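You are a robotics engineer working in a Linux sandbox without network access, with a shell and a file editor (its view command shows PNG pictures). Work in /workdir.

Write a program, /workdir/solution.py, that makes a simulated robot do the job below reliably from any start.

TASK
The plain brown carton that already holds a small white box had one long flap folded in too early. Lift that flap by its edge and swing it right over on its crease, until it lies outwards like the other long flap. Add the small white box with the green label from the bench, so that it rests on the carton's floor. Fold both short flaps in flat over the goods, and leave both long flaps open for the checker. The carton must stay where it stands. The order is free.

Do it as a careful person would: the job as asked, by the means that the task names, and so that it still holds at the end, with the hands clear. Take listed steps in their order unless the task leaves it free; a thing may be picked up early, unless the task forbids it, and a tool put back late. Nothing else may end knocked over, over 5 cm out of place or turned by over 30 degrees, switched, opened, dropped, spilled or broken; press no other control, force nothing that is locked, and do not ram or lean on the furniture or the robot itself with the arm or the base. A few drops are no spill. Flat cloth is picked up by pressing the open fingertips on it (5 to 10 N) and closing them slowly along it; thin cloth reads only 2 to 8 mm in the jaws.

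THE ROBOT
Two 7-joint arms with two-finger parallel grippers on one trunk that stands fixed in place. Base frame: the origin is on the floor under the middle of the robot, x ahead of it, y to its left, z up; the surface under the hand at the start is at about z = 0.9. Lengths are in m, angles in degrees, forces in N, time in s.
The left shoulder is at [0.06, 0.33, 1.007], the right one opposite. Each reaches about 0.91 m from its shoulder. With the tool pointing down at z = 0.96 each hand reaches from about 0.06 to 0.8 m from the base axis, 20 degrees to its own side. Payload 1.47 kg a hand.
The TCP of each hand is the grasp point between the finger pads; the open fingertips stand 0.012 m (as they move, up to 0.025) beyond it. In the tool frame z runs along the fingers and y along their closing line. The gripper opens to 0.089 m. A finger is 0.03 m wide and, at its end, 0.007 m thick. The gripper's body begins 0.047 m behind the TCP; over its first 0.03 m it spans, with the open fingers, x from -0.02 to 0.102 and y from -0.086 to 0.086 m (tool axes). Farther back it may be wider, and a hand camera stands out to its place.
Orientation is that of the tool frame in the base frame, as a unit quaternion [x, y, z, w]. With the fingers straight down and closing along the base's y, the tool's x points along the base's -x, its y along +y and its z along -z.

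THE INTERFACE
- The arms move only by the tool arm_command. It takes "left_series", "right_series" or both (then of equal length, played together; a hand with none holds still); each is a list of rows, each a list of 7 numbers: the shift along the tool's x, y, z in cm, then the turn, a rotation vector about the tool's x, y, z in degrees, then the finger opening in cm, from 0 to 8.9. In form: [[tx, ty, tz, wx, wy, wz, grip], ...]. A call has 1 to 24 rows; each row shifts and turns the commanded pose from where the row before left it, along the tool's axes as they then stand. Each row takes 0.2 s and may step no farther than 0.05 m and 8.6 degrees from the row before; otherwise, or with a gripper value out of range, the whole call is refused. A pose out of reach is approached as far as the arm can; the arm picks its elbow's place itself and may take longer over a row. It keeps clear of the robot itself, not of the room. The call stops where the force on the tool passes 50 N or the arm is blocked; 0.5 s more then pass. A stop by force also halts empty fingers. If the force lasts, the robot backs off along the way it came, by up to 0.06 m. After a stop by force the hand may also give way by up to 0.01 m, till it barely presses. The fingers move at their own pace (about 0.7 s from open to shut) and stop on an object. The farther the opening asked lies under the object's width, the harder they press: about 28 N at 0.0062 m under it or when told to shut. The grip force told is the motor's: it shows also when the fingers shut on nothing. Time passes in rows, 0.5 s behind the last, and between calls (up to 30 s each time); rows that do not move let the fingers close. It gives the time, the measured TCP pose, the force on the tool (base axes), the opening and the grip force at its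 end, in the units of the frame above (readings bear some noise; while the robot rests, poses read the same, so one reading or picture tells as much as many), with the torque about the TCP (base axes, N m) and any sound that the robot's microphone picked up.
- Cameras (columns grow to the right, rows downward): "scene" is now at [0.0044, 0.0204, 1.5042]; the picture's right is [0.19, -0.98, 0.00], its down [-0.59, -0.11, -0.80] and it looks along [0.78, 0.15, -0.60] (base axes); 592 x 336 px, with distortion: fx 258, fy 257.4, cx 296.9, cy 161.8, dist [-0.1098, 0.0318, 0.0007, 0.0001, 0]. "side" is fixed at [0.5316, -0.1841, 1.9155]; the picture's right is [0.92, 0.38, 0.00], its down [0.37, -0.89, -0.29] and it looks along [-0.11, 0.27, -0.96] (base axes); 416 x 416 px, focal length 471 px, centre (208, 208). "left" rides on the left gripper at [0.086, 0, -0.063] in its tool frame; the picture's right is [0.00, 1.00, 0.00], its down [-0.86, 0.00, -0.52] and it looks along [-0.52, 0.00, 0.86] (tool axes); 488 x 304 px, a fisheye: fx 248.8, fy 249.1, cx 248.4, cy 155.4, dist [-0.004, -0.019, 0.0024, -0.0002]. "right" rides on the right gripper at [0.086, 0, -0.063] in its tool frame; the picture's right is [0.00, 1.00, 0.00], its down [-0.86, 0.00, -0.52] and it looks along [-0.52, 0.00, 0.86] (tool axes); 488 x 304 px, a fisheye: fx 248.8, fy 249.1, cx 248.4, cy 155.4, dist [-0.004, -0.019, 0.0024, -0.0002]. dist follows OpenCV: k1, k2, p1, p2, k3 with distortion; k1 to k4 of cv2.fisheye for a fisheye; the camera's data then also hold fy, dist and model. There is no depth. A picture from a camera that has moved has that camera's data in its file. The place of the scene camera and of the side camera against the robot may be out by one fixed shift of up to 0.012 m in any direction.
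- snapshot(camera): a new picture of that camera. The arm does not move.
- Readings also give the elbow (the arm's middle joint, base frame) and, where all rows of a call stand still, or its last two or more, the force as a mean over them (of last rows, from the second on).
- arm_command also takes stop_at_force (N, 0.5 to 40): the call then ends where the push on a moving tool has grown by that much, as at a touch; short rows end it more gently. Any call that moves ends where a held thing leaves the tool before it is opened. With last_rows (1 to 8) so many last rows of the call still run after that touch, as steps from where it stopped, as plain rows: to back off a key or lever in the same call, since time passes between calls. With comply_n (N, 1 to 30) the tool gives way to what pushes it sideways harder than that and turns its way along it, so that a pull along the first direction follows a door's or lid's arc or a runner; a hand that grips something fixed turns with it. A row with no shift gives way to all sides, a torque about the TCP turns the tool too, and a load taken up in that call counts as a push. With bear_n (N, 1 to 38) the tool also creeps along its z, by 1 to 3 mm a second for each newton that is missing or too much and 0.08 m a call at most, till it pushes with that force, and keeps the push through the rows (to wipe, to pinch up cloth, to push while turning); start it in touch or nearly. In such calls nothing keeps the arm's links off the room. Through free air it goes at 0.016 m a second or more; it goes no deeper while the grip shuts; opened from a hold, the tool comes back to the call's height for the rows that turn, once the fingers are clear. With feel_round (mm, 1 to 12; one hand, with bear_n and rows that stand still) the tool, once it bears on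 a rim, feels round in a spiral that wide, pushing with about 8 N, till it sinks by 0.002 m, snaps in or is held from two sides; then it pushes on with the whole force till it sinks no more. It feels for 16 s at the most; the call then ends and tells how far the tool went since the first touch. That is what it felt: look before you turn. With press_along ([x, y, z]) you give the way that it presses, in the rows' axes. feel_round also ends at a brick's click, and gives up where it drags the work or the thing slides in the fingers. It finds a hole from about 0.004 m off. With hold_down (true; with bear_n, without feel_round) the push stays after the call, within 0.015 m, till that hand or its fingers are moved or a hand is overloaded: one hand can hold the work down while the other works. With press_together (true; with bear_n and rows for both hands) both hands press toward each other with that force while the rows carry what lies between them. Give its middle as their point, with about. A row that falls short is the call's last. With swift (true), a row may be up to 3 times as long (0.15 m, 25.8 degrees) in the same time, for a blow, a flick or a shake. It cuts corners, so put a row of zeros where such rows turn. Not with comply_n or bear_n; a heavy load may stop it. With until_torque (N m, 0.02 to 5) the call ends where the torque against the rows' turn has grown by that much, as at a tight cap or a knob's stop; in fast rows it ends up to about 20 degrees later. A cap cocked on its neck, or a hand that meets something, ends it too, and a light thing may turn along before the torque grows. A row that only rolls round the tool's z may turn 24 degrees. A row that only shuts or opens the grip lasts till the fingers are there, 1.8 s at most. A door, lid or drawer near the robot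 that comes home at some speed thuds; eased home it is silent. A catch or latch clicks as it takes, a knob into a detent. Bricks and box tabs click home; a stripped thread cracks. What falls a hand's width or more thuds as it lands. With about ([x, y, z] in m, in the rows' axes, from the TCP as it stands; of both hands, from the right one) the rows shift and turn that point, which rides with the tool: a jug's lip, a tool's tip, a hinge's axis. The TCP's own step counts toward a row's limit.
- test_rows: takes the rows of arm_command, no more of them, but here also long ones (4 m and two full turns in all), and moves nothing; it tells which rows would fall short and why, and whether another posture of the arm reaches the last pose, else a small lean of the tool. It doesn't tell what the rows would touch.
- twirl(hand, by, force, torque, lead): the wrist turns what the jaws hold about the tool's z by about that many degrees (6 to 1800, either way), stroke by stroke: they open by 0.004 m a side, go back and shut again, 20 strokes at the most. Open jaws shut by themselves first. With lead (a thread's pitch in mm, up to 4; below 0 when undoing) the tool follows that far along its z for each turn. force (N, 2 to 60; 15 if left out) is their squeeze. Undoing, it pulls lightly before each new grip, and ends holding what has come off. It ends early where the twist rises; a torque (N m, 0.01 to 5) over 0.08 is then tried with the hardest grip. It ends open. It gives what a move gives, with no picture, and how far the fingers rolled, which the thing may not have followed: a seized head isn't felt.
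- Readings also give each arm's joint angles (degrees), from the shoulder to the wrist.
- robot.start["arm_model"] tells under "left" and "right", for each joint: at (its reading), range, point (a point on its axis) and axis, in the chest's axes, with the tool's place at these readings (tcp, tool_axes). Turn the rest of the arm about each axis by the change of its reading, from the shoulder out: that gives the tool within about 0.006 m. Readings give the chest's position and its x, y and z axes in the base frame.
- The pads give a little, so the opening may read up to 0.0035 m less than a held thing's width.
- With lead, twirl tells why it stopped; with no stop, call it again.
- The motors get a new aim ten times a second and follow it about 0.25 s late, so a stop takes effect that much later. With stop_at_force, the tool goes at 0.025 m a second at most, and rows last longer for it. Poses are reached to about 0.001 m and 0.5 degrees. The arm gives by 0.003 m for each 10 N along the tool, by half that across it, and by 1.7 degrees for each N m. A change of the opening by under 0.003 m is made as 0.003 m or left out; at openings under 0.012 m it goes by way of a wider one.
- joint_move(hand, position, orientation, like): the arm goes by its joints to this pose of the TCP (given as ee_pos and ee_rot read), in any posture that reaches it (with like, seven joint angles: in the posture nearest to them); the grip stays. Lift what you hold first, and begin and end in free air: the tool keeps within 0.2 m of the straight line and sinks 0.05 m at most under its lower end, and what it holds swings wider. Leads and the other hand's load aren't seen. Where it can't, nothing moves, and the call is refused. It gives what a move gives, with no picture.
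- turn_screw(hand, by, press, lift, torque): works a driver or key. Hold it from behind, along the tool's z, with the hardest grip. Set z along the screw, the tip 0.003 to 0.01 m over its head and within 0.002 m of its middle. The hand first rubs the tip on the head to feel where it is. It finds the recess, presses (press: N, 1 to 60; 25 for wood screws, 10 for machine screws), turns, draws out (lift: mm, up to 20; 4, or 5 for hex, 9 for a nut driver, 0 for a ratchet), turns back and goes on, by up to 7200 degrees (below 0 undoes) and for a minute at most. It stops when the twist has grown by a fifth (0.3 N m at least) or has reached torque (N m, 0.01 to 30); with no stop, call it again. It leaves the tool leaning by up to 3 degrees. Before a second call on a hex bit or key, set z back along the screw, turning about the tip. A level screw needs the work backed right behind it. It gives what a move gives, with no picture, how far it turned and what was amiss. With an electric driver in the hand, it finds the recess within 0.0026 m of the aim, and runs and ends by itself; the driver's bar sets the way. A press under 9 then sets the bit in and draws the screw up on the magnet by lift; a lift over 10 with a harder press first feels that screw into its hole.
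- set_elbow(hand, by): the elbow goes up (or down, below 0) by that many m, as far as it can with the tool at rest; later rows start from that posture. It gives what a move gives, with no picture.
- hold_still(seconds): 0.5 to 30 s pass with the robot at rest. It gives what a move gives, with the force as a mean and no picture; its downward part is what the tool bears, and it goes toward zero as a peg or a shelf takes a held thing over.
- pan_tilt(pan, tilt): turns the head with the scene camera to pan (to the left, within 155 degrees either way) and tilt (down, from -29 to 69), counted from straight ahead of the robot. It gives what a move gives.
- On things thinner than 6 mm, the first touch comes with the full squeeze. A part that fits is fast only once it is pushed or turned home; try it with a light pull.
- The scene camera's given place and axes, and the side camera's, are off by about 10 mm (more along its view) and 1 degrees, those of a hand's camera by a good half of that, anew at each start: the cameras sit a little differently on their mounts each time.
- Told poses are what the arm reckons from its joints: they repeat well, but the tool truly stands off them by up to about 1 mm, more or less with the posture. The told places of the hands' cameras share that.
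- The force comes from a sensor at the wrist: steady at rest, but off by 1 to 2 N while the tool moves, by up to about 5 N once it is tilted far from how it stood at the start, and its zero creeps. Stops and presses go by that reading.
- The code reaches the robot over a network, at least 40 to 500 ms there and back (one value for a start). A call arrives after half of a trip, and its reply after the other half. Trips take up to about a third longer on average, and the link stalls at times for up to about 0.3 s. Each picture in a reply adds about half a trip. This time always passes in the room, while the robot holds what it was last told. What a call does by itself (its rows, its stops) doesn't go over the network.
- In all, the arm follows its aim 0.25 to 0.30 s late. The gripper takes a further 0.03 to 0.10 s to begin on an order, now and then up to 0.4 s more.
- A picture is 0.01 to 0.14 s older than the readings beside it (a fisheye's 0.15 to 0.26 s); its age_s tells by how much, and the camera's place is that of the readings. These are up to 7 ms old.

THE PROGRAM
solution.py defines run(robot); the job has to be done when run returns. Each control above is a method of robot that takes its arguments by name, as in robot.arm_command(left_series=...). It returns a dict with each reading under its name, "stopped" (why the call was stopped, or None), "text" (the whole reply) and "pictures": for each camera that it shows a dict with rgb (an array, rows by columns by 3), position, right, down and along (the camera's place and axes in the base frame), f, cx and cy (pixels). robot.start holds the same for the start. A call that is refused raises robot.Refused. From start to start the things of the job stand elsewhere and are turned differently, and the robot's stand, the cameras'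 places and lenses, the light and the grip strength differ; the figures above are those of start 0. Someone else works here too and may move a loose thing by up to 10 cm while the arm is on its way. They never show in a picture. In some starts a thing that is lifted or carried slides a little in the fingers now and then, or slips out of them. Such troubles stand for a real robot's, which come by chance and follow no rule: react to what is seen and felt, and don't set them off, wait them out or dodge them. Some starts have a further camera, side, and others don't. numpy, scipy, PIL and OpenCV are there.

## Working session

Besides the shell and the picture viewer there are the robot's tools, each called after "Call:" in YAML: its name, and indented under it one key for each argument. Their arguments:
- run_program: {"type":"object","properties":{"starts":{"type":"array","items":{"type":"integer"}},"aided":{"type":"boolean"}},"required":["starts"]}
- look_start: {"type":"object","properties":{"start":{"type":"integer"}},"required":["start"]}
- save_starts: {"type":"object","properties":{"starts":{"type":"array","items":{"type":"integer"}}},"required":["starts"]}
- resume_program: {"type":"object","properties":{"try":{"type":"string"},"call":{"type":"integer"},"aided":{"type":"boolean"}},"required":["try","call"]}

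Start 0 reads:
t: 0.0
left_ee_pos: [0.2907, 0.1346, 1.27]
left_ee_rot: [0.0, 1.0, 0.0, -0.001]
left_force: [0.0, 0.0, 0.0]
left_ft_torque: [0.0, 0.0, 0.0]
left_width: 0.0887
left_grip_force: 0.1
left_joint angles: [48.6, -19.9, -5.4, 84.5, -2.0, 115.4, -137.3]
left_elbow: [0.0301, 0.371, 1.3]
right_ee_pos: [0.3356, -0.2012, 1.2234]
right_ee_rot: [0.0, 1.0, -0.001, 0.0]
right_force: [0.0, 0.0, 0.0]
right_ft_torque: [0.0, 0.0, 0.0]
right_width: 0.0887
right_grip_force: 0.0
right_joint angles: [72.0, -30.4, -27.4, 97.0, -14.4, 109.9, -137.2]
right_elbow: [0.0491, -0.4399, 1.2831]
chest position: [-0.0, -0.0002, 1.0071]
chest axes: [[1.0, -0.0002, 0.0], [0.0002, 1.0, 0.0], [0.0, 0.0, 1.0]]
head pan, tilt: [10.9, 37.2]
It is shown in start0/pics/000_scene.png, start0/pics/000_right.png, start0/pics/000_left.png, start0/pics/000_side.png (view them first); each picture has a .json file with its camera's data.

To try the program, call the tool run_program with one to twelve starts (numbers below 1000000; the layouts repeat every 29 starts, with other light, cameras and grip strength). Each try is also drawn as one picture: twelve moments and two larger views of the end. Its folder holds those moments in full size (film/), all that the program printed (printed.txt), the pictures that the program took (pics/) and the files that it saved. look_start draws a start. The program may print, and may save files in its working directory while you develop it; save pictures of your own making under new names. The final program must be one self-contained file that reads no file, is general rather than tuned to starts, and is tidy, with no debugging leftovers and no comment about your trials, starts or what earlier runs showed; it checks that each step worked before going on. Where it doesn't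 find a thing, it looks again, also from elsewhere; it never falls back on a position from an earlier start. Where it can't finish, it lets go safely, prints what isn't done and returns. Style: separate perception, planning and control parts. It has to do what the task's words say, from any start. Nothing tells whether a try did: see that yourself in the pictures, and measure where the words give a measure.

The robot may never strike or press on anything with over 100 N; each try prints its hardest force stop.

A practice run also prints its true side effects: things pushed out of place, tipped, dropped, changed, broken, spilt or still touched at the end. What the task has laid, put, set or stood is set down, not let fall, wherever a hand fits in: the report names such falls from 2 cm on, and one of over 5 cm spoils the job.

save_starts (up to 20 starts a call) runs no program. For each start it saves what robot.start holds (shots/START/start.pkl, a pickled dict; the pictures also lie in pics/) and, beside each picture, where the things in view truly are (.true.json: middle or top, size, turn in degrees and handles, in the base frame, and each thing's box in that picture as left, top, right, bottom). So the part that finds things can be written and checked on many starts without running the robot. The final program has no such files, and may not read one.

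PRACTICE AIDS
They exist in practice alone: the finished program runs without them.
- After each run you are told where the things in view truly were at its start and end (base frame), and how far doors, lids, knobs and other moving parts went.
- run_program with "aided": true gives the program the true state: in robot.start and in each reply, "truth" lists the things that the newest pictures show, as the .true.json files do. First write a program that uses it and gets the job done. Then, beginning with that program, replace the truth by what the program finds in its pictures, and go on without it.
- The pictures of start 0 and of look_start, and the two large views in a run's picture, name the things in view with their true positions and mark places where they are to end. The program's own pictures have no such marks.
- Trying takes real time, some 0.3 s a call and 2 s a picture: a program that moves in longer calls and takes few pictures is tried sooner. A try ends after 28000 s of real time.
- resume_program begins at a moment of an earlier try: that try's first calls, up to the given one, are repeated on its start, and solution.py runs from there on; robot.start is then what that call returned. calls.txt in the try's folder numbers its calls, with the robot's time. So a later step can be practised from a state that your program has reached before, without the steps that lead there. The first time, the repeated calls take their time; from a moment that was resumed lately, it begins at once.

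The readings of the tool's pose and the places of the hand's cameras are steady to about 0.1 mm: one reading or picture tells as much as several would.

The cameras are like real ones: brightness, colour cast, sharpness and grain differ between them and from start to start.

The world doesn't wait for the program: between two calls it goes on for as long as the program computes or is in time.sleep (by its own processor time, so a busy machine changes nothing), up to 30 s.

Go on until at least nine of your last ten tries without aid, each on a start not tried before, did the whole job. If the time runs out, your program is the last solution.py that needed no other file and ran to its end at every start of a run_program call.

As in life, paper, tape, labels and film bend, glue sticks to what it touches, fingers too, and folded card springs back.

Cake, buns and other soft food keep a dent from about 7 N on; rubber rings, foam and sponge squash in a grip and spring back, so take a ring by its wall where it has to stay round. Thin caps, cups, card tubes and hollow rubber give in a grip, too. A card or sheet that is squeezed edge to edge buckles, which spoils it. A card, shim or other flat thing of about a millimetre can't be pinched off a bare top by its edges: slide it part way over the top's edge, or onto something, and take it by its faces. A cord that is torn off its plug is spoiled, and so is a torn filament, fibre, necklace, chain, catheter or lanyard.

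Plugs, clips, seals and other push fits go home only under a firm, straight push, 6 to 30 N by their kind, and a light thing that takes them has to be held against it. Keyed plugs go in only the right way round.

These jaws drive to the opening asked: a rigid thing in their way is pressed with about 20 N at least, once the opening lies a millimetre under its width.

```bash
cd /workdir; ls -laR . | head -50; cat start0/pics/*.json; nproc; free -g; python3 -c "import cv2, numpy, scipy; print(cv2.__version__, numpy.__version__, scipy.__version__)"; pip list 2>/dev/null
```

```text
.:
total 16
drwxr-xr-x  4 agent agent 4096 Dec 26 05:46 .
drwxr-xr-x 22 root  root  4096 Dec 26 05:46 ..
drwxr-xr-x  2 agent agent 4096 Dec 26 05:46 pics
drwxr-xr-x  3 agent agent 4096 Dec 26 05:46 start0

./pics:
total 8
drwxr-xr-x 2 agent agent 4096 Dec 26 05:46 .
drwxr-xr-x 4 agent agent 4096 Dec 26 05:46 ..

./start0:
total 12
drwxr-xr-x 3 agent agent 4096 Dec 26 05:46 .
drwxr-xr-x 4 agent agent 4096 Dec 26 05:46 ..
drwxr-xr-x 2 agent agent 4096 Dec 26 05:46 pics

./start0/pics:
total 992
drwxr-xr-x 2 agent agent   4096 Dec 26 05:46 .
drwxr-xr-x 3 agent agent   4096 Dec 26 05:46 ..
-rw-r--r-- 1 agent agent    272 Jan  1  1970 000_left.json
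-rw-r--r-- 1 agent agent 214839 Jan  1  1970 000_left.png
-rw-r--r-- 1 agent agent    272 Jan  1  1970 000_right.json
-rw-r--r-- 1 agent agent 197175 Jan  1  1970 000_right.png
-rw-r--r-- 1 agent agent    275 Jan  1  1970 000_scene.json
-rw-r--r-- 1 agent agent 304143 Jan  1  1970 000_scene.png
-rw-r--r-- 1 agent agent    197 Jan  1  1970 000_side.json
-rw-r--r-- 1 agent agent 265693 Jan  1  1970 000_side.png
{"position": [0.2048, 0.1337, 1.3329], "right": [-0.0001, 1.0, 0.0013], "down": [0.8573, -0.0006, 0.5148], "along": [0.5148, 0.0012, -0.8573], "f": 248.8, "cx": 248.4, "cy": 155.4, "fy": 249.1, "dist": [-0.004, -0.019, 0.0024, -0.0002], "model": "fisheye", "age_s": 0.233}{"position": [0.2497, -0.2013, 1.287], "right": [-0.0014, 1.0, -0.0002], "down": [0.8565, 0.0013, 0.5161], "along": [0.5161, 0.0005, -0.8565], "f": 248.8, "cx": 248.4, "cy": 155.4, "fy": 249.1, "dist": [-0.004, -0.019, 0.0024, -0.0002], "model": "fisheye", "age_s": 0.164}{"position": [0.0044, 0.0204, 1.5042], "right": [0.1886, -0.9821, 0.0], "down": [-0.5934, -0.114, -0.7968], "along": [0.7825, 0.1503, -0.6042], "f": 258.0, "cx": 296.9, "cy": 161.8, "fy": 257.4, "dist": [-0.1098, 0.0318, 0.0007, 0.0001, 0], "model": "radial", "age_s": 0.025}{"position": [0.5316, -0.1841, 1.9155], "right": [0.9242, 0.382, 0.0], "down": [0.3658, -0.8851, -0.2876], "along": [-0.1099, 0.2658, -0.9577], "f": 470.7, "cx": 208.0, "cy": 208.0, "age_s": 0.013}2
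               total        used        free      shared  buff/cache   available
Mem:               3           0           3           0           0           3
Swap:              0           0           0
4.12.0 2.3.5 1.16.1
```

View /workdir/start0/pics/000_scene.png

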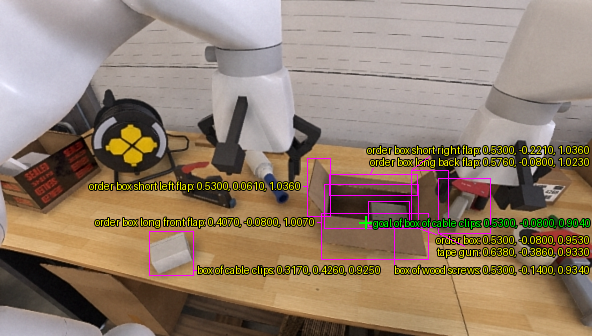

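View /workdir/start0/pics/000_right.png

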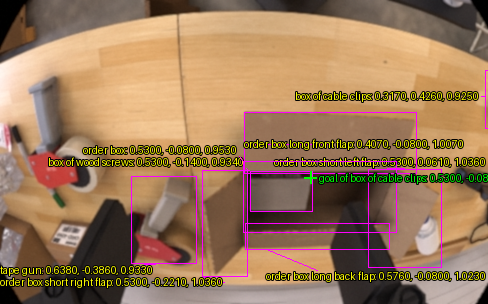

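View /workdir/start0/pics/000_left.png

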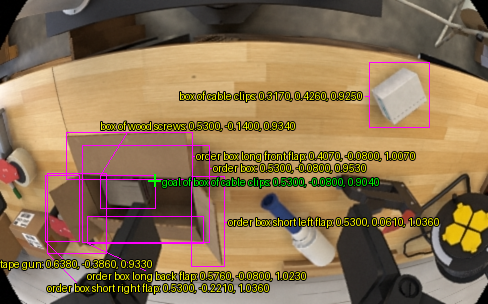

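View /workdir/start0/pics/000_side.png

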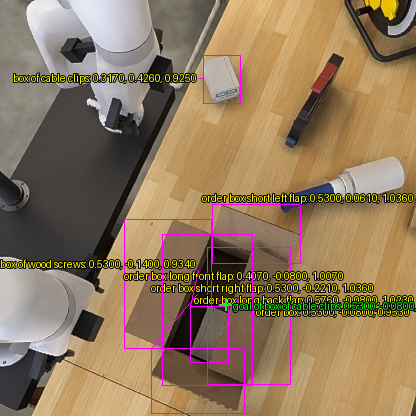

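Call:
save_starts:
  starts: [0,1,2,3,4,5,6,7,8,9,10,11,12,13,14,15,16,17,18,19]

```text
shots/0: start.pkl, pics/000_scene.true.json, pics/000_right.true.json, pics/000_left.true.json, pics/000_side.true.json
shots/1: start.pkl, pics/000_scene.true.json, pics/000_right.true.json, pics/000_left.true.json, pics/000_side.true.json
shots/2: start.pkl, pics/000_scene.true.json, pics/000_right.true.json, pics/000_left.true.json, pics/000_side.true.json
shots/3: start.pkl, pics/000_scene.true.json, pics/000_right.true.json, pics/000_left.true.json, pics/000_side.true.json
shots/4: start.pkl, pics/000_scene.true.json, pics/000_right.true.json, pics/000_left.true.json, pics/000_side.true.json
shots/5: start.pkl, pics/000_scene.true.json, pics/000_right.true.json, pics/000_left.true.json, pics/000_side.true.json
shots/6: start.pkl, pics/000_scene.true.json, pics/000_right.true.json, pics/000_left.true.json, pics/000_side.true.json
shots/7: start.pkl, pics/000_scene.true.json, pics/000_right.true.json, pics/000_left.true.json, pics/000_side.true.json
shots/8: start.pkl, pics/000_scene.true.json, pics/000_right.true.json, pics/000_left.true.json, pics/000_side.true.json
shots/9: start.pkl, pics/000_scene.true.json, pics/000_right.true.json, pics/000_left.true.json, pics/000_side.true.json
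shots/10: start.pkl, pics/000_scene.true.json, pics/000_right.true.json, pics/000_left.true.json, pics/000_side.true.json
shots/11: start.pkl, pics/000_scene.true.json, pics/000_right.true.json, pics/000_left.true.json, pics/000_side.true.json
shots/12: start.pkl, pics/000_scene.true.json, pics/000_right.true.json, pics/000_left.true.json, pics/000_side.true.json
shots/13: start.pkl, pics/000_scene.true.json, pics/000_right.true.json, pics/000_left.true.json, pics/000_side.true.json
shots/14: start.pkl, pics/000_scene.true.json, pics/000_right.true.json, pics/000_left.true.json, pics/000_side.true.json
shots/15: start.pkl, pics/000_scene.true.json, pics/000_right.true.json, pics/000_left.true.json, pics/000_side.true.json
shots/16: start.pkl, pics/000_scene.true.json, pics/000_right.true.json, pics/000_left.true.json, pics/000_side.true.json
shots/17: start.pkl, pics/000_scene.true.json, pics/000_right.true.json, pics/000_left.true.json, pics/000_side.true.json
shots/18: start.pkl, pics/000_scene.true.json, pics/000_right.true.json, pics/000_left.true.json, pics/000_side.true.json
shots/19: start.pkl, pics/000_scene.true.json, pics/000_right.true.json, pics/000_left.true.json, pics/000_side.true.json
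```

```bash
cd /workdir; ls shots/0/pics; cat shots/0/pics/000_scene.true.json; echo; python3 -c "
import pickle
d=pickle.load(open('shots/0/start.pkl','rb'))
for k,v in d.items():
    if k=='pictures':
        for c,p in v.items(): print(c,{a:(b.shape if a=='rgb' else b) for a,b in p.items()})
    else: print(k,':',v)
"
```

```text
000_left.json
000_left.png
000_left.true.json
000_right.json
000_right.png
000_right.true.json
000_scene.json
000_scene.png
000_scene.true.json
000_side.json
000_side.png
000_side.true.json
{"time_s": 0.0, "things": [{"name": "order box long back flap", "centre": [0.576, -0.08, 1.023], "handles": [[0.548, -0.08, 1.034]], "moves": "turns", "axis": [0.0, 1.0, 0.0], "pivot": [0.613, -0.08, 1.008], "now": 21.6, "shut_open": [0.0, 190.0], "box": [329, 174, 417, 195]}, {"name": "box of cable clips", "centre": [0.317, 0.426, 0.925], "size": [0.09, 0.065, 0.05], "yaw": 129.0, "tilt": 0, "foot_top_z": [0.9, 0.95], "box": [149, 231, 193, 275]}, {"name": "order box inside", "top": [0.53, -0.08, 0.904], "size": [0.216, 0.146], "yaw": -90.0}, {"name": "order box short left flap", "centre": [0.53, 0.061, 1.036], "handles": [[0.53, 0.078, 1.06]], "moves": "turns", "axis": [-1.0, 0.0, 0.0], "pivot": [0.53, 0.038, 1.003], "now": 125.0, "shut_open": [0.0, 190.0], "box": [307, 158, 330, 216]}, {"name": "order box short right flap", "centre": [0.53, -0.221, 1.036], "handles": [[0.53, -0.238, 1.06]], "moves": "turns", "axis": [1.0, 0.0, 0.0], "pivot": [0.53, -0.198, 1.003], "now": 125.0, "shut_open": [0.0, 190.0], "box": [411, 170, 448, 227]}, {"name": "order box long front flap", "centre": [0.407, -0.08, 1.007], "handles": [[0.377, -0.08, 1.007]], "moves": "turns", "axis": [0.0, -1.0, 0.0], "pivot": [0.447, -0.08, 1.008], "now": 180.5, "shut_open": [0.0, 190.0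], "box": [321, 213, 428, 259]}, {"name": "box of wood screws", "centre": [0.53, -0.14, 0.934], "size": [0.1, 0.07, 0.06], "yaw": -90.0, "tilt": 0, "foot_top_z": [0.904, 0.964], "box": [368, 201, 409, 226]}, {"name": "order box", "centre": [0.53, -0.08, 0.953], "size": [0.24, 0.17, 0.106], "yaw": -90.0, "tilt": 0, "foot_top_z": [0.9, 1.006], "box": [324, 184, 418, 228]}, {"name": "tape gun", "centre": [0.638, -0.386, 0.933], "size": [0.142, 0.222, 0.064], "yaw": -112.0, "tilt": 4, "foot_top_z": [0.895, 0.971], "box": [438, 178, 490, 233]}]}
stopped : None
text : t: 0.0
left_ee_pos: [0.2907, 0.1346, 1.27]
left_ee_rot: [0.0, 1.0, 0.0, -0.001]
left_force: [0.0, 0.0, 0.0]
left_ft_torque: [0.0, 0.0, 0.0]
left_width: 0.0887
left_grip_force: 0.1
left_joint angles: [48.6, -19.9, -5.4, 84.5, -2.0, 115.4, -137.3]
left_elbow: [0.0301, 0.371, 1.3]
right_ee_pos: [0.3356, -0.2012, 1.2234]
right_ee_rot: [0.0, 1.0, -0.001, 0.0]
right_force: [0.0, 0.0, 0.0]
right_ft_torque: [0.0, 0.0, 0.0]
right_width: 0.0887
right_grip_force: 0.0
right_joint angles: [72.0, -30.4, -27.4, 97.0, -14.4, 109.9, -137.2]
right_elbow: [0.0491, -0.4399, 1.2831]
chest position: [-0.0, -0.0002, 1.0071]
chest axes: [[1.0, -0.0002, 0.0], [0.0002, 1.0, 0.0], [0.0, 0.0, 1.0]]
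head pan, tilt: [10.9, 37.2]
t : 0.0
left_ee_pos : [0.2907, 0.1346, 1.27]
left_ee_rot : [0.0, 1.0, 0.0, -0.001]
left_force : [0.0, 0.0, 0.0]
left_ft_torque : [0.0, 0.0, 0.0]
left_width : 0.0887
left_grip_force : 0.1
left_joint angles : [48.6, -19.9, -5.4, 84.5, -2.0, 115.4, -137.3]
left_elbow : [0.0301, 0.371, 1.3]
right_ee_pos : [0.3356, -0.2012, 1.2234]
right_ee_rot : [0.0, 1.0, -0.001, 0.0]
right_force : [0.0, 0.0, 0.0]
right_ft_torque : [0.0, 0.0, 0.0]
right_width : 0.0887
right_grip_force : 0.0
right_joint angles : [72.0, -30.4, -27.4, 97.0, -14.4, 109.9, -137.2]
right_elbow : [0.0491, -0.4399, 1.2831]
chest position : [-0.0, -0.0002, 1.0071]
chest axes : [[1.0, -0.0002, 0.0], [0.0002, 1.0, 0.0], [0.0, 0.0, 1.0]]
head pan, tilt : [10.9, 37.2]
scene {'position': array([0.0044, 0.0204, 1.5042]), 'right': array([ 0.1886, -0.9821,  0.    ]), 'down': array([-0.5934, -0.114 , -0.7968]), 'along': array([ 0.7825,  0.1503, -0.6042]), 'f': 258.0, 'cx': 296.9, 'cy': 161.8, 'fy': 257.4, 'dist': array([-1.098e-01,  3.180e-02,  7.000e-04,  1.000e-04,  0.000e+00]), 'model': 'radial', 'age_s': 0.025, 'rgb': (336, 592, 3)}
right {'position': array([ 0.2497, -0.2013,  1.287 ]), 'right': array([-1.4e-03,  1.0e+00, -2.0e-04]), 'down': array([0.8565, 0.0013, 0.5161]), 'along': array([ 5.161e-01,  5.000e-04, -8.565e-01]), 'f': 248.8, 'cx': 248.4, 'cy': 155.4, 'fy': 249.1, 'dist': array([-0.004 , -0.019 ,  0.0024, -0.0002]), 'model': 'fisheye', 'age_s': 0.164, 'rgb': (304, 488, 3)}
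left {'position': array([0.2048, 0.1337, 1.3329]), 'right': array([-1.0e-04,  1.0e+00,  1.3e-03]), 'down': array([ 8.573e-01, -6.000e-04,  5.148e-01]), 'along': array([ 0.5148,  0.0012, -0.8573]), 'f': 248.8, 'cx': 248.4, 'cy': 155.4, 'fy': 249.1, 'dist': array([-0.004 , -0.019 ,  0.0024, -0.0002]), 'model': 'fisheye', 'age_s': 0.233, 'rgb': (304, 488, 3)}
side {'position': array([ 0.5316, -0.1841,  1.9155]), 'right': array([0.9242, 0.382 , 0.    ]), 'down': array([ 0.3658, -0.8851, -0.2876]), 'along': array([-0.1099,  0.2658, -0.9577]), 'f': 470.7, 'cx': 208.0, 'cy': 208.0, 'age_s': 0.013, 'rgb': (416, 416, 3)}
arm_model : {'left': {'at': [48.58, -19.94, -5.37, 84.5, -1.97, 115.43, -137.32], 'range': [[-175.0, 175.0], [-116.0, 118.0], [-175.0, 175.0], [-3.0, 181.0], [-175.0, 175.0], [-95.0, 178.0], [-175.0, 175.0]], 'point': [[0.06, 0.33, 0.0], [0.06, 0.33, 0.0], [-0.0061, 0.4049, 0.2754], [0.0301, 0.3713, 0.2933], [0.2352, 0.186, 0.5098], [0.2352, 0.186, 0.5098], [0.2909, 0.1345, 0.4127]], 'axis': [[0.0, 0.0, -1.0], [0.7499, 0.6616, 0.0], [0.2256, -0.2557, -0.9401], [0.6885, 0.7246, -0.0319], [-0.6645, 0.6126, -0.4279], [0.6781, 0.735, -0.0008], [0.0017, -0.0005, 1.0]], 'slides': [False, False, False, False, False, False, False], 'tcp': [0.2906, 0.1346, 0.2629], 'tool_axes': [[-1.0, 0.0003, 0.0017], [0.0003, 1.0, 0.0005], [-0.0017, 0.0005, -1.0]]}, 'right': {'at': [71.97, -30.42, -27.44, 97.05, -14.41, 109.94, -137.21], 'range': [[-175.0, 175.0], [-116.0, 118.0], [-175.0, 175.0], [-3.0, 181.0], [-175.0, 175.0], [-95.0, 178.0], [-175.0, 175.0]], 'point': [[0.06, -0.33, 0.0], [0.06, -0.33, 0.0], [0.0141, -0.4711, 0.2527], [0.0495, -0.4404, 0.2763], [0.28, -0.2527, 0.4634], [0.28, -0.2527, 0.4634], [0.3357, -0.2012, 0.3663]], 'axis': [[0.0, 0.0, 1.0], [-0.9509, 0.3095, 0.0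], [-0.1567, -0.4815, 0.8623], [-0.7209, 0.6526, 0.2334], [0.6892, 0.6397, 0.3402], [-0.6801, 0.7331, -0.0007], [-0.0002, -0.0011, -1.0]], 'slides': [False, False, False, False, False, False, False], 'tcp': [0.3356, -0.2013, 0.2165], 'tool_axes': [[-1.0, -0.001, 0.0002], [-0.001, 1.0, -0.0011], [-0.0002, -0.0011, -1.0]]}}
```

Call:
save_starts:
  starts: [20,21,22,23,24,25,26,27,28,29,30,31,32,33,34,35,36,37,38,39]

```text
shots/20: start.pkl, pics/000_scene.true.json, pics/000_right.true.json, pics/000_left.true.json, pics/000_side.true.json
shots/21: start.pkl, pics/000_scene.true.json, pics/000_right.true.json, pics/000_left.true.json, pics/000_side.true.json
shots/22: start.pkl, pics/000_scene.true.json, pics/000_right.true.json, pics/000_left.true.json, pics/000_side.true.json
shots/23: start.pkl, pics/000_scene.true.json, pics/000_right.true.json, pics/000_left.true.json, pics/000_side.true.json
shots/24: start.pkl, pics/000_scene.true.json, pics/000_right.true.json, pics/000_left.true.json, pics/000_side.true.json
shots/25: start.pkl, pics/000_scene.true.json, pics/000_right.true.json, pics/000_left.true.json, pics/000_side.true.json
shots/26: start.pkl, pics/000_scene.true.json, pics/000_right.true.json, pics/000_left.true.json, pics/000_side.true.json
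shots/27: start.pkl, pics/000_scene.true.json, pics/000_right.true.json, pics/000_left.true.json, pics/000_side.true.json
shots/28: start.pkl, pics/000_scene.true.json, pics/000_right.true.json, pics/000_left.true.json, pics/000_side.true.json
shots/29: start.pkl, pics/000_scene.true.json, pics/000_right.true.json, pics/000_left.true.json, pics/000_side.true.json
shots/30: start.pkl, pics/000_scene.true.json, pics/000_right.true.json, pics/000_left.true.json, pics/000_side.true.json
shots/31: start.pkl, pics/000_scene.true.json, pics/000_right.true.json, pics/000_left.true.json, pics/000_side.true.json
shots/32: start.pkl, pics/000_scene.true.json, pics/000_right.true.json, pics/000_left.true.json, pics/000_side.true.json
shots/33: start.pkl, pics/000_scene.true.json, pics/000_right.true.json, pics/000_left.true.json, pics/000_side.true.json
shots/34: start.pkl, pics/000_scene.true.json, pics/000_right.true.json, pics/000_left.true.json, pics/000_side.true.json
shots/35: start.pkl, pics/000_scene.true.json, pics/000_right.true.json, pics/000_left.true.json, pics/000_side.true.json
shots/36: start.pkl, pics/000_scene.true.json, pics/000_right.true.json, pics/000_left.true.json, pics/000_side.true.json
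shots/37: start.pkl, pics/000_scene.true.json, pics/000_right.true.json, pics/000_left.true.json, pics/000_side.true.json
shots/38: start.pkl, pics/000_scene.true.json, pics/000_right.true.json, pics/000_left.true.json, pics/000_side.true.json
shots/39: start.pkl, pics/000_scene.true.json, pics/000_right.true.json, pics/000_left.true.json, pics/000_side.true.json
```

```bash
cd /workdir; cat > dump.py <<'E'
import json,glob,pickle,sys,os
import numpy as np
for s in range(40):
    th={}
    for f in glob.glob(f'shots/{s}/pics/*.true.json'):
        for t in json.load(open(f))['things']: th[t['name']]=t
    d=pickle.load(open(f'shots/{s}/start.pkl','rb'))
    print('==',s,list(d['pictures']), d['left_ee_pos'],d['right_ee_pos'],d['head pan, tilt'],d['chest position'])
    for n,t in sorted(th.items()):
        if 'pivot' in t: print('   ',n,'piv',t['pivot'],'now',t['now'],'h',t['handles'])
        elif 'top' in t: print('   ',n,t['top'],t['size'],t['yaw'])
        else: print('   ',n,t['centre'],t['size'],t['yaw'])
E
python3 dump.py | head -250
```

```text
== 0 ['scene', 'right', 'left', 'side'] [0.2907, 0.1346, 1.27] [0.3356, -0.2012, 1.2234] [10.9, 37.2] [-0.0, -0.0002, 1.0071]
    box of cable clips [0.317, 0.426, 0.925] [0.09, 0.065, 0.05] 129.0
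    box of wood screws [0.53, -0.14, 0.934] [0.1, 0.07, 0.06] -90.0
    order box [0.53, -0.08, 0.953] [0.24, 0.17, 0.106] -90.0
    order box inside [0.53, -0.08, 0.904] [0.216, 0.146] -90.0
    order box long back flap piv [0.613, -0.08, 1.008] now 21.6 h [[0.548, -0.08, 1.034]]
    order box long front flap piv [0.447, -0.08, 1.008] now 180.5 h [[0.377, -0.08, 1.007]]
    order box short left flap piv [0.53, 0.038, 1.003] now 125.0 h [[0.53, 0.078, 1.06]]
    order box short right flap piv [0.53, -0.198, 1.003] now 125.0 h [[0.53, -0.238, 1.06]]
    tape gun [0.638, -0.386, 0.933] [0.142, 0.222, 0.064] -112.0
== 1 ['scene', 'right', 'left', 'side'] [0.3878, 0.0524, 1.2488] [0.3195, -0.2254, 1.2893] [-22.2, 50.0] [0.0, 0.0, 1.0071]
    box of cable clips [0.335, 0.129, 0.925] [0.09, 0.065, 0.05] -85.0
    box of wood screws [0.58, -0.19, 0.934] [0.1, 0.07, 0.06] -90.0
    order box [0.58, -0.13, 0.953] [0.24, 0.17, 0.106] -90.0
    order box inside [0.58, -0.13, 0.904] [0.216, 0.146] -90.0
    order box long back flap piv [0.663, -0.13, 1.008] now 21.6 h [[0.598, -0.13, 1.034]]
    order box long front flap piv [0.497, -0.13, 1.008] now 180.5 h [[0.427, -0.13, 1.007]]
    order box short left flap piv [0.58, -0.012, 1.003] now 125.0 h [[0.58, 0.028, 1.06]]
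    order box short right flap piv [0.58, -0.248, 1.003] now 125.0 h [[0.58, -0.288, 1.06]]Traceback (most recent call last):
  File "/workdir/dump.py", line 12, in <module>
    else: print('   ',n,t['centre'],t['size'],t['yaw'])
                                    ~^^^^^^^^
KeyError: 'size'
```

```bash
cd /workdir; cat > dump.py <<'E'
import json,glob,pickle,sys,os
import numpy as np
for s in range(40):
    th={}
    for f in glob.glob(f'shots/{s}/pics/*.true.json'):
        for t in json.load(open(f))['things']: th[t['name']]=t
    d=pickle.load(open(f'shots/{s}/start.pkl','rb'))
    o=th['order box']; c=th.get('box of cable clips',{}); w=th.get('box of wood screws',{})
    print(s,'OB',o['centre'],o['size'],o['yaw'],'CC',c.get('centre'),c.get('size'),c.get('yaw'),'WS',np.round(np.array(w['centre'])-o['centre'],3).tolist() if w else None,w.get('yaw'),[ (n.replace('order box ','').replace(' flap',''),t['now']) for n,t in sorted(th.items()) if 'flap' in n],[ (n,t.get('centre',t.get('top'))[:2]) for n,t in th.items() if not n.startswith(('order box','box of cable','box of wood'))])
E
python3 dump.py | sed 's/long /L/g; s/short /S/g; s/, /,/g'
```

```text
0 OB [0.53,-0.08,0.953] [0.24,0.17,0.106] -90.0 CC [0.317,0.426,0.925] [0.09,0.065,0.05] 129.0 WS [0.0,-0.06,-0.019] -90.0 [('Lback',21.6),('Lfront',180.5),('Sleft',125.0),('Sright',125.0)] [('tape gun',[0.638,-0.386])]
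1 OB [0.58,-0.13,0.953] [0.24,0.17,0.106] -90.0 CC [0.335,0.129,0.925] [0.09,0.065,0.05] -85.0 WS [0.0,-0.06,-0.019] -90.0 [('Lback',21.6),('Lfront',180.5),('Sleft',125.0),('Sright',125.0)] [('staple gun magazine slider',[0.579,0.284])]
2 OB [0.58,-0.13,0.953] [0.24,0.17,0.106] -90.0 CC [0.489,0.336,0.925] [0.09,0.065,0.05] 24.0 WS [0.0,-0.06,-0.019] -90.0 [('Lback',21.6),('Lfront',180.5),('Sleft',125.0),('Sright',125.0)] []
3 OB [0.53,-0.08,0.953] [0.24,0.17,0.106] -90.0 CC [0.285,0.066,0.925] [0.09,0.065,0.05] 69.0 WS [0.0,-0.06,-0.019] -90.0 [('Lback',21.6),('Lfront',180.5),('Sleft',125.0),('Sright',125.0)] [('staple gun magazine slider',[0.529,0.334]),('staple gun lever',[0.548,0.456]),('stretch film dispenser',[0.669,0.263])]
4 OB [0.53,-0.18,0.953] [0.24,0.17,0.106] -90.0 CC [0.411,0.278,0.925] [0.09,0.065,0.05] -47.0 WS [0.0,-0.06,-0.019] -90.0 [('Lback',21.6),('Lfront',180.5),('Sleft',125.0),('Sright',125.0)] [('stretch film dispenser',[0.669,0.163]),('staple gun magazine slider',[0.529,0.234]),('staple gun lever',[0.548,0.356]),('staple gun',[0.545,0.336]),('stretch film dispenser film roll',[0.729,0.21])]
5 OB [0.53,-0.08,0.953] [0.24,0.17,0.106] -90.0 CC [0.334,0.061,0.925] [0.09,0.065,0.05] -119.0 WS [0.0,-0.06,-0.019] -90.0 [('Lback',21.6),('Lfront',180.5),('Sleft',125.0),('Sright',125.0)] []
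6 OB [0.58,-0.13,0.953] [0.24,0.17,0.106] -90.0 CC [0.464,0.347,0.925] [0.09,0.065,0.05] 159.0 WS [0.0,-0.06,-0.019] -90.0 [('Lback',21.6),('Lfront',180.5),('Sleft',125.0),('Sright',125.0)] [('staple gun magazine slider',[0.579,0.284]),('staple gun lever',[0.598,0.406]),('stretch film dispenser',[0.719,0.213]),('staple gun',[0.595,0.386])]
7 OB [0.53,-0.18,0.953] [0.24,0.17,0.106] -90.0 CC [0.465,0.153,0.925] [0.09,0.065,0.05] -160.0 WS [0.0,-0.06,-0.019] -90.0 [('Lback',21.6),('Lfront',180.5),('Sleft',125.0),('Sright',125.0)] [('stretch film dispenser',[0.669,0.163]),('staple gun lever',[0.548,0.356]),('staple gun magazine slider',[0.529,0.234]),('staple gun',[0.545,0.336]),('stretch film dispenser film roll',[0.729,0.21])]
8 OB [0.53,-0.13,0.953] [0.24,0.17,0.106] -90.0 CC [0.313,0.431,0.925] [0.09,0.065,0.05] 129.0 WS [0.0,-0.06,-0.019] -90.0 [('Lback',21.6),('Lfront',180.5),('Sleft',125.0),('Sright',125.0)] [('staple gun magazine slider',[0.529,0.284]),('staple gun lever',[0.548,0.406]),('stretch film dispenser',[0.669,0.213]),('staple gun',[0.545,0.386])]
9 OB [0.53,-0.08,0.953] [0.24,0.17,0.106] -90.0 CC [0.458,0.12,0.925] [0.09,0.065,0.05] -177.0 WS [0.0,-0.06,-0.019] -90.0 [('Lback',21.6),('Lfront',180.5),('Sleft',125.0),('Sright',125.0)] [('staple gun magazine slider',[0.529,0.334]),('stretch film dispenser',[0.669,0.263]),('staple gun lever',[0.548,0.456])]
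10 OB [0.53,-0.08,0.953] [0.24,0.17,0.106] -90.0 CC [0.47,0.481,0.925] [0.09,0.065,0.05] 91.0 WS [0.0,-0.06,-0.019] -90.0 [('Lback',21.6),('Lfront',180.5),('Sleft',125.0),('Sright',125.0)] []
11 OB [0.53,-0.08,0.953] [0.24,0.17,0.106] -90.0 CC [0.312,0.27,0.925] [0.09,0.065,0.05] -5.0 WS [0.0,-0.06,-0.019] -90.0 [('Lback',21.6),('Lfront',180.5),('Sleft',125.0),('Sright',125.0)] [('tape gun',[0.426,-0.599]),('tape gun tape roll',[0.729,-0.363]),('tape gun pressure roller',[0.653,-0.454]),('staple gun magazine slider',[0.529,0.334]),('staple gun lever',[0.548,0.456]),('stretch film dispenser',[0.669,0.263])]
12 OB [0.53,-0.13,0.953] [0.24,0.17,0.106] -90.0 CC [0.292,0.379,0.925] [0.09,0.065,0.05] 109.0 WS [0.0,-0.06,-0.019] -90.0 [('Lback',21.6),('Lfront',180.5),('Sleft',125.0),('Sright',125.0)] [('staple gun magazine slider',[0.529,0.284]),('staple gun lever',[0.548,0.406]),('stretch film dispenser',[0.669,0.213]),('staple gun',[0.545,0.386]),('tape gun tape roll',[0.498,-0.588]),('tape gun',[0.426,-0.649])]
13 OB [0.58,-0.13,0.953] [0.24,0.17,0.106] -90.0 CC [0.422,0.098,0.925] [0.09,0.065,0.05] -56.0 WS [0.0,-0.06,-0.019] -90.0 [('Lback',21.6),('Lfront',180.5),('Sleft',125.0),('Sright',125.0)] [('staple gun magazine slider',[0.579,0.284]),('staple gun lever',[0.598,0.406]),('stretch film dispenser',[0.719,0.213])]
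14 OB [0.53,-0.08,0.953] [0.24,0.17,0.106] -90.0 CC [0.302,0.391,0.925] [0.09,0.065,0.05] 40.0 WS [0.0,-0.06,-0.019] -90.0 [('Lback',21.6),('Lfront',180.5),('Sleft',125.0),('Sright',125.0)] [('staple gun magazine slider',[0.529,0.334]),('staple gun lever',[0.548,0.456]),('stretch film dispenser',[0.669,0.263]),('staple gun',[0.545,0.436])]
15 OB [0.58,-0.18,0.953] [0.24,0.17,0.106] -90.0 CC [0.377,0.073,0.925] [0.09,0.065,0.05] 156.0 WS [0.0,-0.06,-0.019] -90.0 [('Lback',21.6),('Lfront',180.5),('Sleft',125.0),('Sright',125.0)] []
16 OB [0.58,-0.13,0.953] [0.24,0.17,0.106] -90.0 CC [0.44,0.138,0.925] [0.09,0.065,0.05] -25.0 WS [0.0,-0.06,-0.019] -90.0 [('Lback',21.6),('Lfront',180.5),('Sleft',125.0),('Sright',125.0)] [('staple gun magazine slider',[0.579,0.284]),('staple gun lever',[0.598,0.406]),('stretch film dispenser',[0.719,0.213])]
17 OB [0.53,-0.18,0.953] [0.24,0.17,0.106] -90.0 CC [0.436,0.376,0.925] [0.09,0.065,0.05] 175.0 WS [0.0,-0.06,-0.019] -90.0 [('Lback',21.6),('Lfront',180.5),('Sleft',125.0),('Sright',125.0)] [('staple gun magazine slider',[0.529,0.234]),('staple gun lever',[0.548,0.356]),('stretch film dispenser',[0.669,0.163]),('staple gun',[0.545,0.336]),('stretch film dispenser film roll',[0.729,0.21])]
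18 OB [0.53,-0.18,0.953] [0.24,0.17,0.106] -90.0 CC [0.407,0.038,0.925] [0.09,0.065,0.05] 3.0 WS [0.0,-0.06,-0.019] -90.0 [('Lback',21.6),('Lfront',180.5),('Sleft',125.0),('Sright',125.0)] [('staple gun magazine slider',[0.529,0.234]),('staple gun lever',[0.548,0.356])]
19 OB [0.53,-0.13,0.953] [0.24,0.17,0.106] -90.0 CC [0.429,0.186,0.925] [0.09,0.065,0.05] 168.0 WS [0.0,-0.06,-0.019] -90.0 [('Lback',21.6),('Lfront',180.5),('Sleft',125.0),('Sright',125.0)] [('staple gun magazine slider',[0.529,0.284]),('staple gun lever',[0.548,0.406]),('stretch film dispenser',[0.669,0.213]),('staple gun',[0.545,0.386])]
20 OB [0.53,-0.08,0.953] [0.24,0.17,0.106] -90.0 CC [0.317,0.406,0.925] [0.09,0.065,0.05] 76.0 WS [0.0,-0.06,-0.019] -90.0 [('Lback',21.6),('Lfront',180.5),('Sleft',125.0),('Sright',125.0)] []
21 OB [0.53,-0.08,0.953] [0.24,0.17,0.106] -90.0 CC [0.358,0.154,0.925] [0.09,0.065,0.05] -165.0 WS [0.0,-0.06,-0.019] -90.0 [('Lback',21.6),('Lfront',180.5),('Sleft',125.0),('Sright',125.0)] [('staple gun magazine slider',[0.529,0.334]),('stretch film dispenser',[0.669,0.263]),('staple gun lever',[0.548,0.456])]
22 OB [0.63,-0.03,0.953] [0.24,0.17,0.106] -90.0 CC [0.499,0.203,0.925] [0.09,0.065,0.05] 76.0 WS [0.0,-0.06,-0.019] -90.0 [('Lback',21.6),('Lfront',180.5),('Sleft',125.0),('Sright',125.0)] []
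23 OB [0.53,-0.18,0.953] [0.24,0.17,0.106] -90.0 CC [0.384,0.108,0.925] [0.09,0.065,0.05] 37.0 WS [0.0,-0.06,-0.019] -90.0 [('Lback',21.6),('Lfront',180.5),('Sleft',125.0),('Sright',125.0)] [('staple gun magazine slider',[0.529,0.234]),('staple gun lever',[0.548,0.356])]
24 OB [0.53,-0.13,0.953] [0.24,0.17,0.106] -90.0 CC [0.303,0.129,0.925] [0.09,0.065,0.05] 119.0 WS [0.0,-0.06,-0.019] -90.0 [('Lback',21.6),('Lfront',180.5),('Sleft',125.0),('Sright',125.0)] [('stretch film dispenser',[0.669,0.213]),('staple gun magazine slider',[0.529,0.284]),('stretch film dispenser film roll',[0.729,0.26]),('staple gun lever',[0.548,0.406]),('staple gun',[0.545,0.386])]
25 OB [0.58,-0.08,0.953] [0.24,0.17,0.106] -90.0 CC [0.413,0.364,0.925] [0.09,0.065,0.05] -97.0 WS [0.0,-0.06,-0.019] -90.0 [('Lback',21.6),('Lfront',180.5),('Sleft',125.0),('Sright',125.0)] [('staple gun magazine slider',[0.579,0.334]),('staple gun lever',[0.598,0.456]),('stretch film dispenser',[0.719,0.263])]
26 OB [0.53,-0.13,0.953] [0.24,0.17,0.106] -90.0 CC [0.378,0.435,0.925] [0.09,0.065,0.05] -128.0 WS [0.0,-0.06,-0.019] -90.0 [('Lback',21.6),('Lfront',180.5),('Sleft',125.0),('Sright',125.0)] [('staple gun magazine slider',[0.529,0.284])]
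27 OB [0.58,-0.13,0.953] [0.24,0.17,0.106] -90.0 CC [0.517,0.213,0.925] [0.09,0.065,0.05] -28.0 WS [0.0,-0.06,-0.019] -90.0 [('Lback',21.6),('Lfront',180.5),('Sleft',125.0),('Sright',125.0)] [('staple gun magazine slider',[0.579,0.284]),('stretch film dispenser',[0.719,0.213]),('staple gun lever',[0.598,0.406]),('staple gun',[0.595,0.386])]
28 OB [0.58,-0.18,0.953] [0.24,0.17,0.106] -90.0 CC [0.477,0.298,0.925] [0.09,0.065,0.05] -174.0 WS [0.0,-0.06,-0.019] -90.0 [('Lback',21.6),('Lfront',180.5),('Sleft',125.0),('Sright',125.0)] [('stretch film dispenser',[0.719,0.163]),('staple gun magazine slider',[0.579,0.234]),('staple gun lever',[0.598,0.356]),('stretch film dispenser film roll',[0.779,0.21]),('staple gun',[0.595,0.336])]
29 OB [0.53,-0.08,0.953] [0.24,0.17,0.106] -90.0 CC [0.317,0.426,0.925] [0.09,0.065,0.05] 129.0 WS [0.0,-0.06,-0.019] -90.0 [('Lback',21.6),('Lfront',180.5),('Sleft',125.0),('Sright',125.0)] []
30 OB [0.58,-0.13,0.953] [0.24,0.17,0.106] -90.0 CC [0.335,0.129,0.925] [0.09,0.065,0.05] -85.0 WS [0.0,-0.06,-0.019] -90.0 [('Lback',21.6),('Lfront',180.5),('Sleft',125.0),('Sright',125.0)] []
31 OB [0.58,-0.13,0.953] [0.24,0.17,0.106] -90.0 CC [0.489,0.336,0.925] [0.09,0.065,0.05] 24.0 WS [0.0,-0.06,-0.019] -90.0 [('Lback',21.6),('Lfront',180.5),('Sleft',125.0),('Sright',125.0)] [('staple gun magazine slider',[0.579,0.284]),('staple gun lever',[0.598,0.406]),('stretch film dispenser',[0.719,0.213]),('staple gun',[0.595,0.386])]
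32 OB [0.53,-0.08,0.953] [0.24,0.17,0.106] -90.0 CC [0.285,0.066,0.925] [0.09,0.065,0.05] 70.0 WS [0.0,-0.06,-0.019] -90.0 [('Lback',21.6),('Lfront',180.5),('Sleft',125.0),('Sright',125.0)] [('staple gun magazine slider',[0.529,0.334]),('staple gun lever',[0.548,0.456]),('stretch film dispenser',[0.669,0.263]),('tape gun',[0.638,-0.386])]
33 OB [0.53,-0.18,0.953] [0.24,0.17,0.106] -90.0 CC [0.411,0.278,0.925] [0.09,0.065,0.05] -47.0 WS [0.0,-0.06,-0.019] -90.0 [('Lback',21.6),('Lfront',180.5),('Sleft',125.0),('Sright',125.0)] [('staple gun magazine slider',[0.529,0.234]),('staple gun lever',[0.548,0.356]),('stretch film dispenser',[0.669,0.163]),('staple gun',[0.545,0.336])]
34 OB [0.53,-0.08,0.953] [0.24,0.17,0.106] -90.0 CC [0.334,0.061,0.925] [0.09,0.065,0.05] -119.0 WS [0.0,-0.06,-0.019] -90.0 [('Lback',21.6),('Lfront',180.5),('Sleft',125.0),('Sright',125.0)] [('staple gun magazine slider',[0.529,0.334]),('stretch film dispenser',[0.669,0.263]),('staple gun lever',[0.548,0.456]),('tape gun',[0.638,-0.386])]
35 OB [0.58,-0.13,0.953] [0.24,0.17,0.106] -90.0 CC [0.464,0.347,0.925] [0.09,0.065,0.05] 159.0 WS [0.0,-0.06,-0.019] -90.0 [('Lback',21.6),('Lfront',180.5),('Sleft',125.0),('Sright',125.0)] []
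36 OB [0.53,-0.18,0.953] [0.24,0.17,0.106] -90.0 CC [0.465,0.153,0.925] [0.09,0.065,0.05] -160.0 WS [0.0,-0.06,-0.019] -90.0 [('Lback',21.6),('Lfront',180.5),('Sleft',125.0),('Sright',125.0)] [('staple gun magazine slider',[0.529,0.234]),('stretch film dispenser',[0.669,0.163]),('staple gun lever',[0.548,0.356]),('staple gun',[0.545,0.336]),('stretch film dispenser film roll',[0.729,0.21])]
37 OB [0.53,-0.13,0.953] [0.24,0.17,0.106] -90.0 CC [0.313,0.431,0.925] [0.09,0.065,0.05] 129.0 WS [0.0,-0.06,-0.019] -90.0 [('Lback',21.6),('Lfront',180.5),('Sleft',125.0),('Sright',125.0)] []
38 OB [0.53,-0.08,0.953] [0.24,0.17,0.106] -90.0 CC [0.458,0.12,0.925] [0.09,0.065,0.05] -177.0 WS [0.0,-0.06,-0.019] -90.0 [('Lback',21.6),('Lfront',180.5),('Sleft',125.0),('Sright',125.0)] [('staple gun magazine slider',[0.529,0.334]),('staple gun lever',[0.548,0.456]),('stretch film dispenser',[0.669,0.263])]
39 OB [0.53,-0.08,0.953] [0.24,0.17,0.106] -90.0 CC [0.47,0.481,0.925] [0.09,0.065,0.05] 91.0 WS [0.0,-0.06,-0.019] -90.0 [('Lback',21.6),('Lfront',180.5),('Sleft',125.0),('Sright',125.0)] []
```

```bash
cd /workdir; mkdir -p v; cat > mont.py <<'E'
import cv2,sys,numpy as np
def mont(files,cols,out,scale=1.0,labels=None):
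    ims=[cv2.imread(f) if isinstance(f,str) else f for f in files]
    h=max(i.shape[0] for i in ims); w=max(i.shape[1] for i in ims)
    rows=(len(ims)+cols-1)//cols
    M=np.zeros((rows*h,cols*w,3),np.uint8)
    for k,i in enumerate(ims):
        i=i.copy()
        if labels: cv2.putText(i,str(labels[k]),(3,14),0,0.5,(0,255,255),1)
        M[k//cols*h:k//cols*h+i.shape[0],k%cols*w:k%cols*w+i.shape[1]]=i
    if scale!=1: M=cv2.resize(M,None,fx=scale,fy=scale,interpolation=cv2.INTER_CUBIC if scale>1 else cv2.INTER_AREA)
    cv2.imwrite(out,M)
if __name__=='__main__':
    mont(sys.argv[4:],int(sys.argv[2]),sys.argv[1],float(sys.argv[3]),[f.split('/')[-3]+'/'+f.split('/')[-1] if f.count('/')>1 else f for f in sys.argv[4:]])
E
python3 mont.py v/a.png 3 1 shots/{0,1,2,3,4,5,6,7,8,9,10,11}/pics/000_scene.png
python3 mont.py v/b.png 2 2 shots/0/pics/000_{scene,left,right,side}.png
```

```text
(no output)
```

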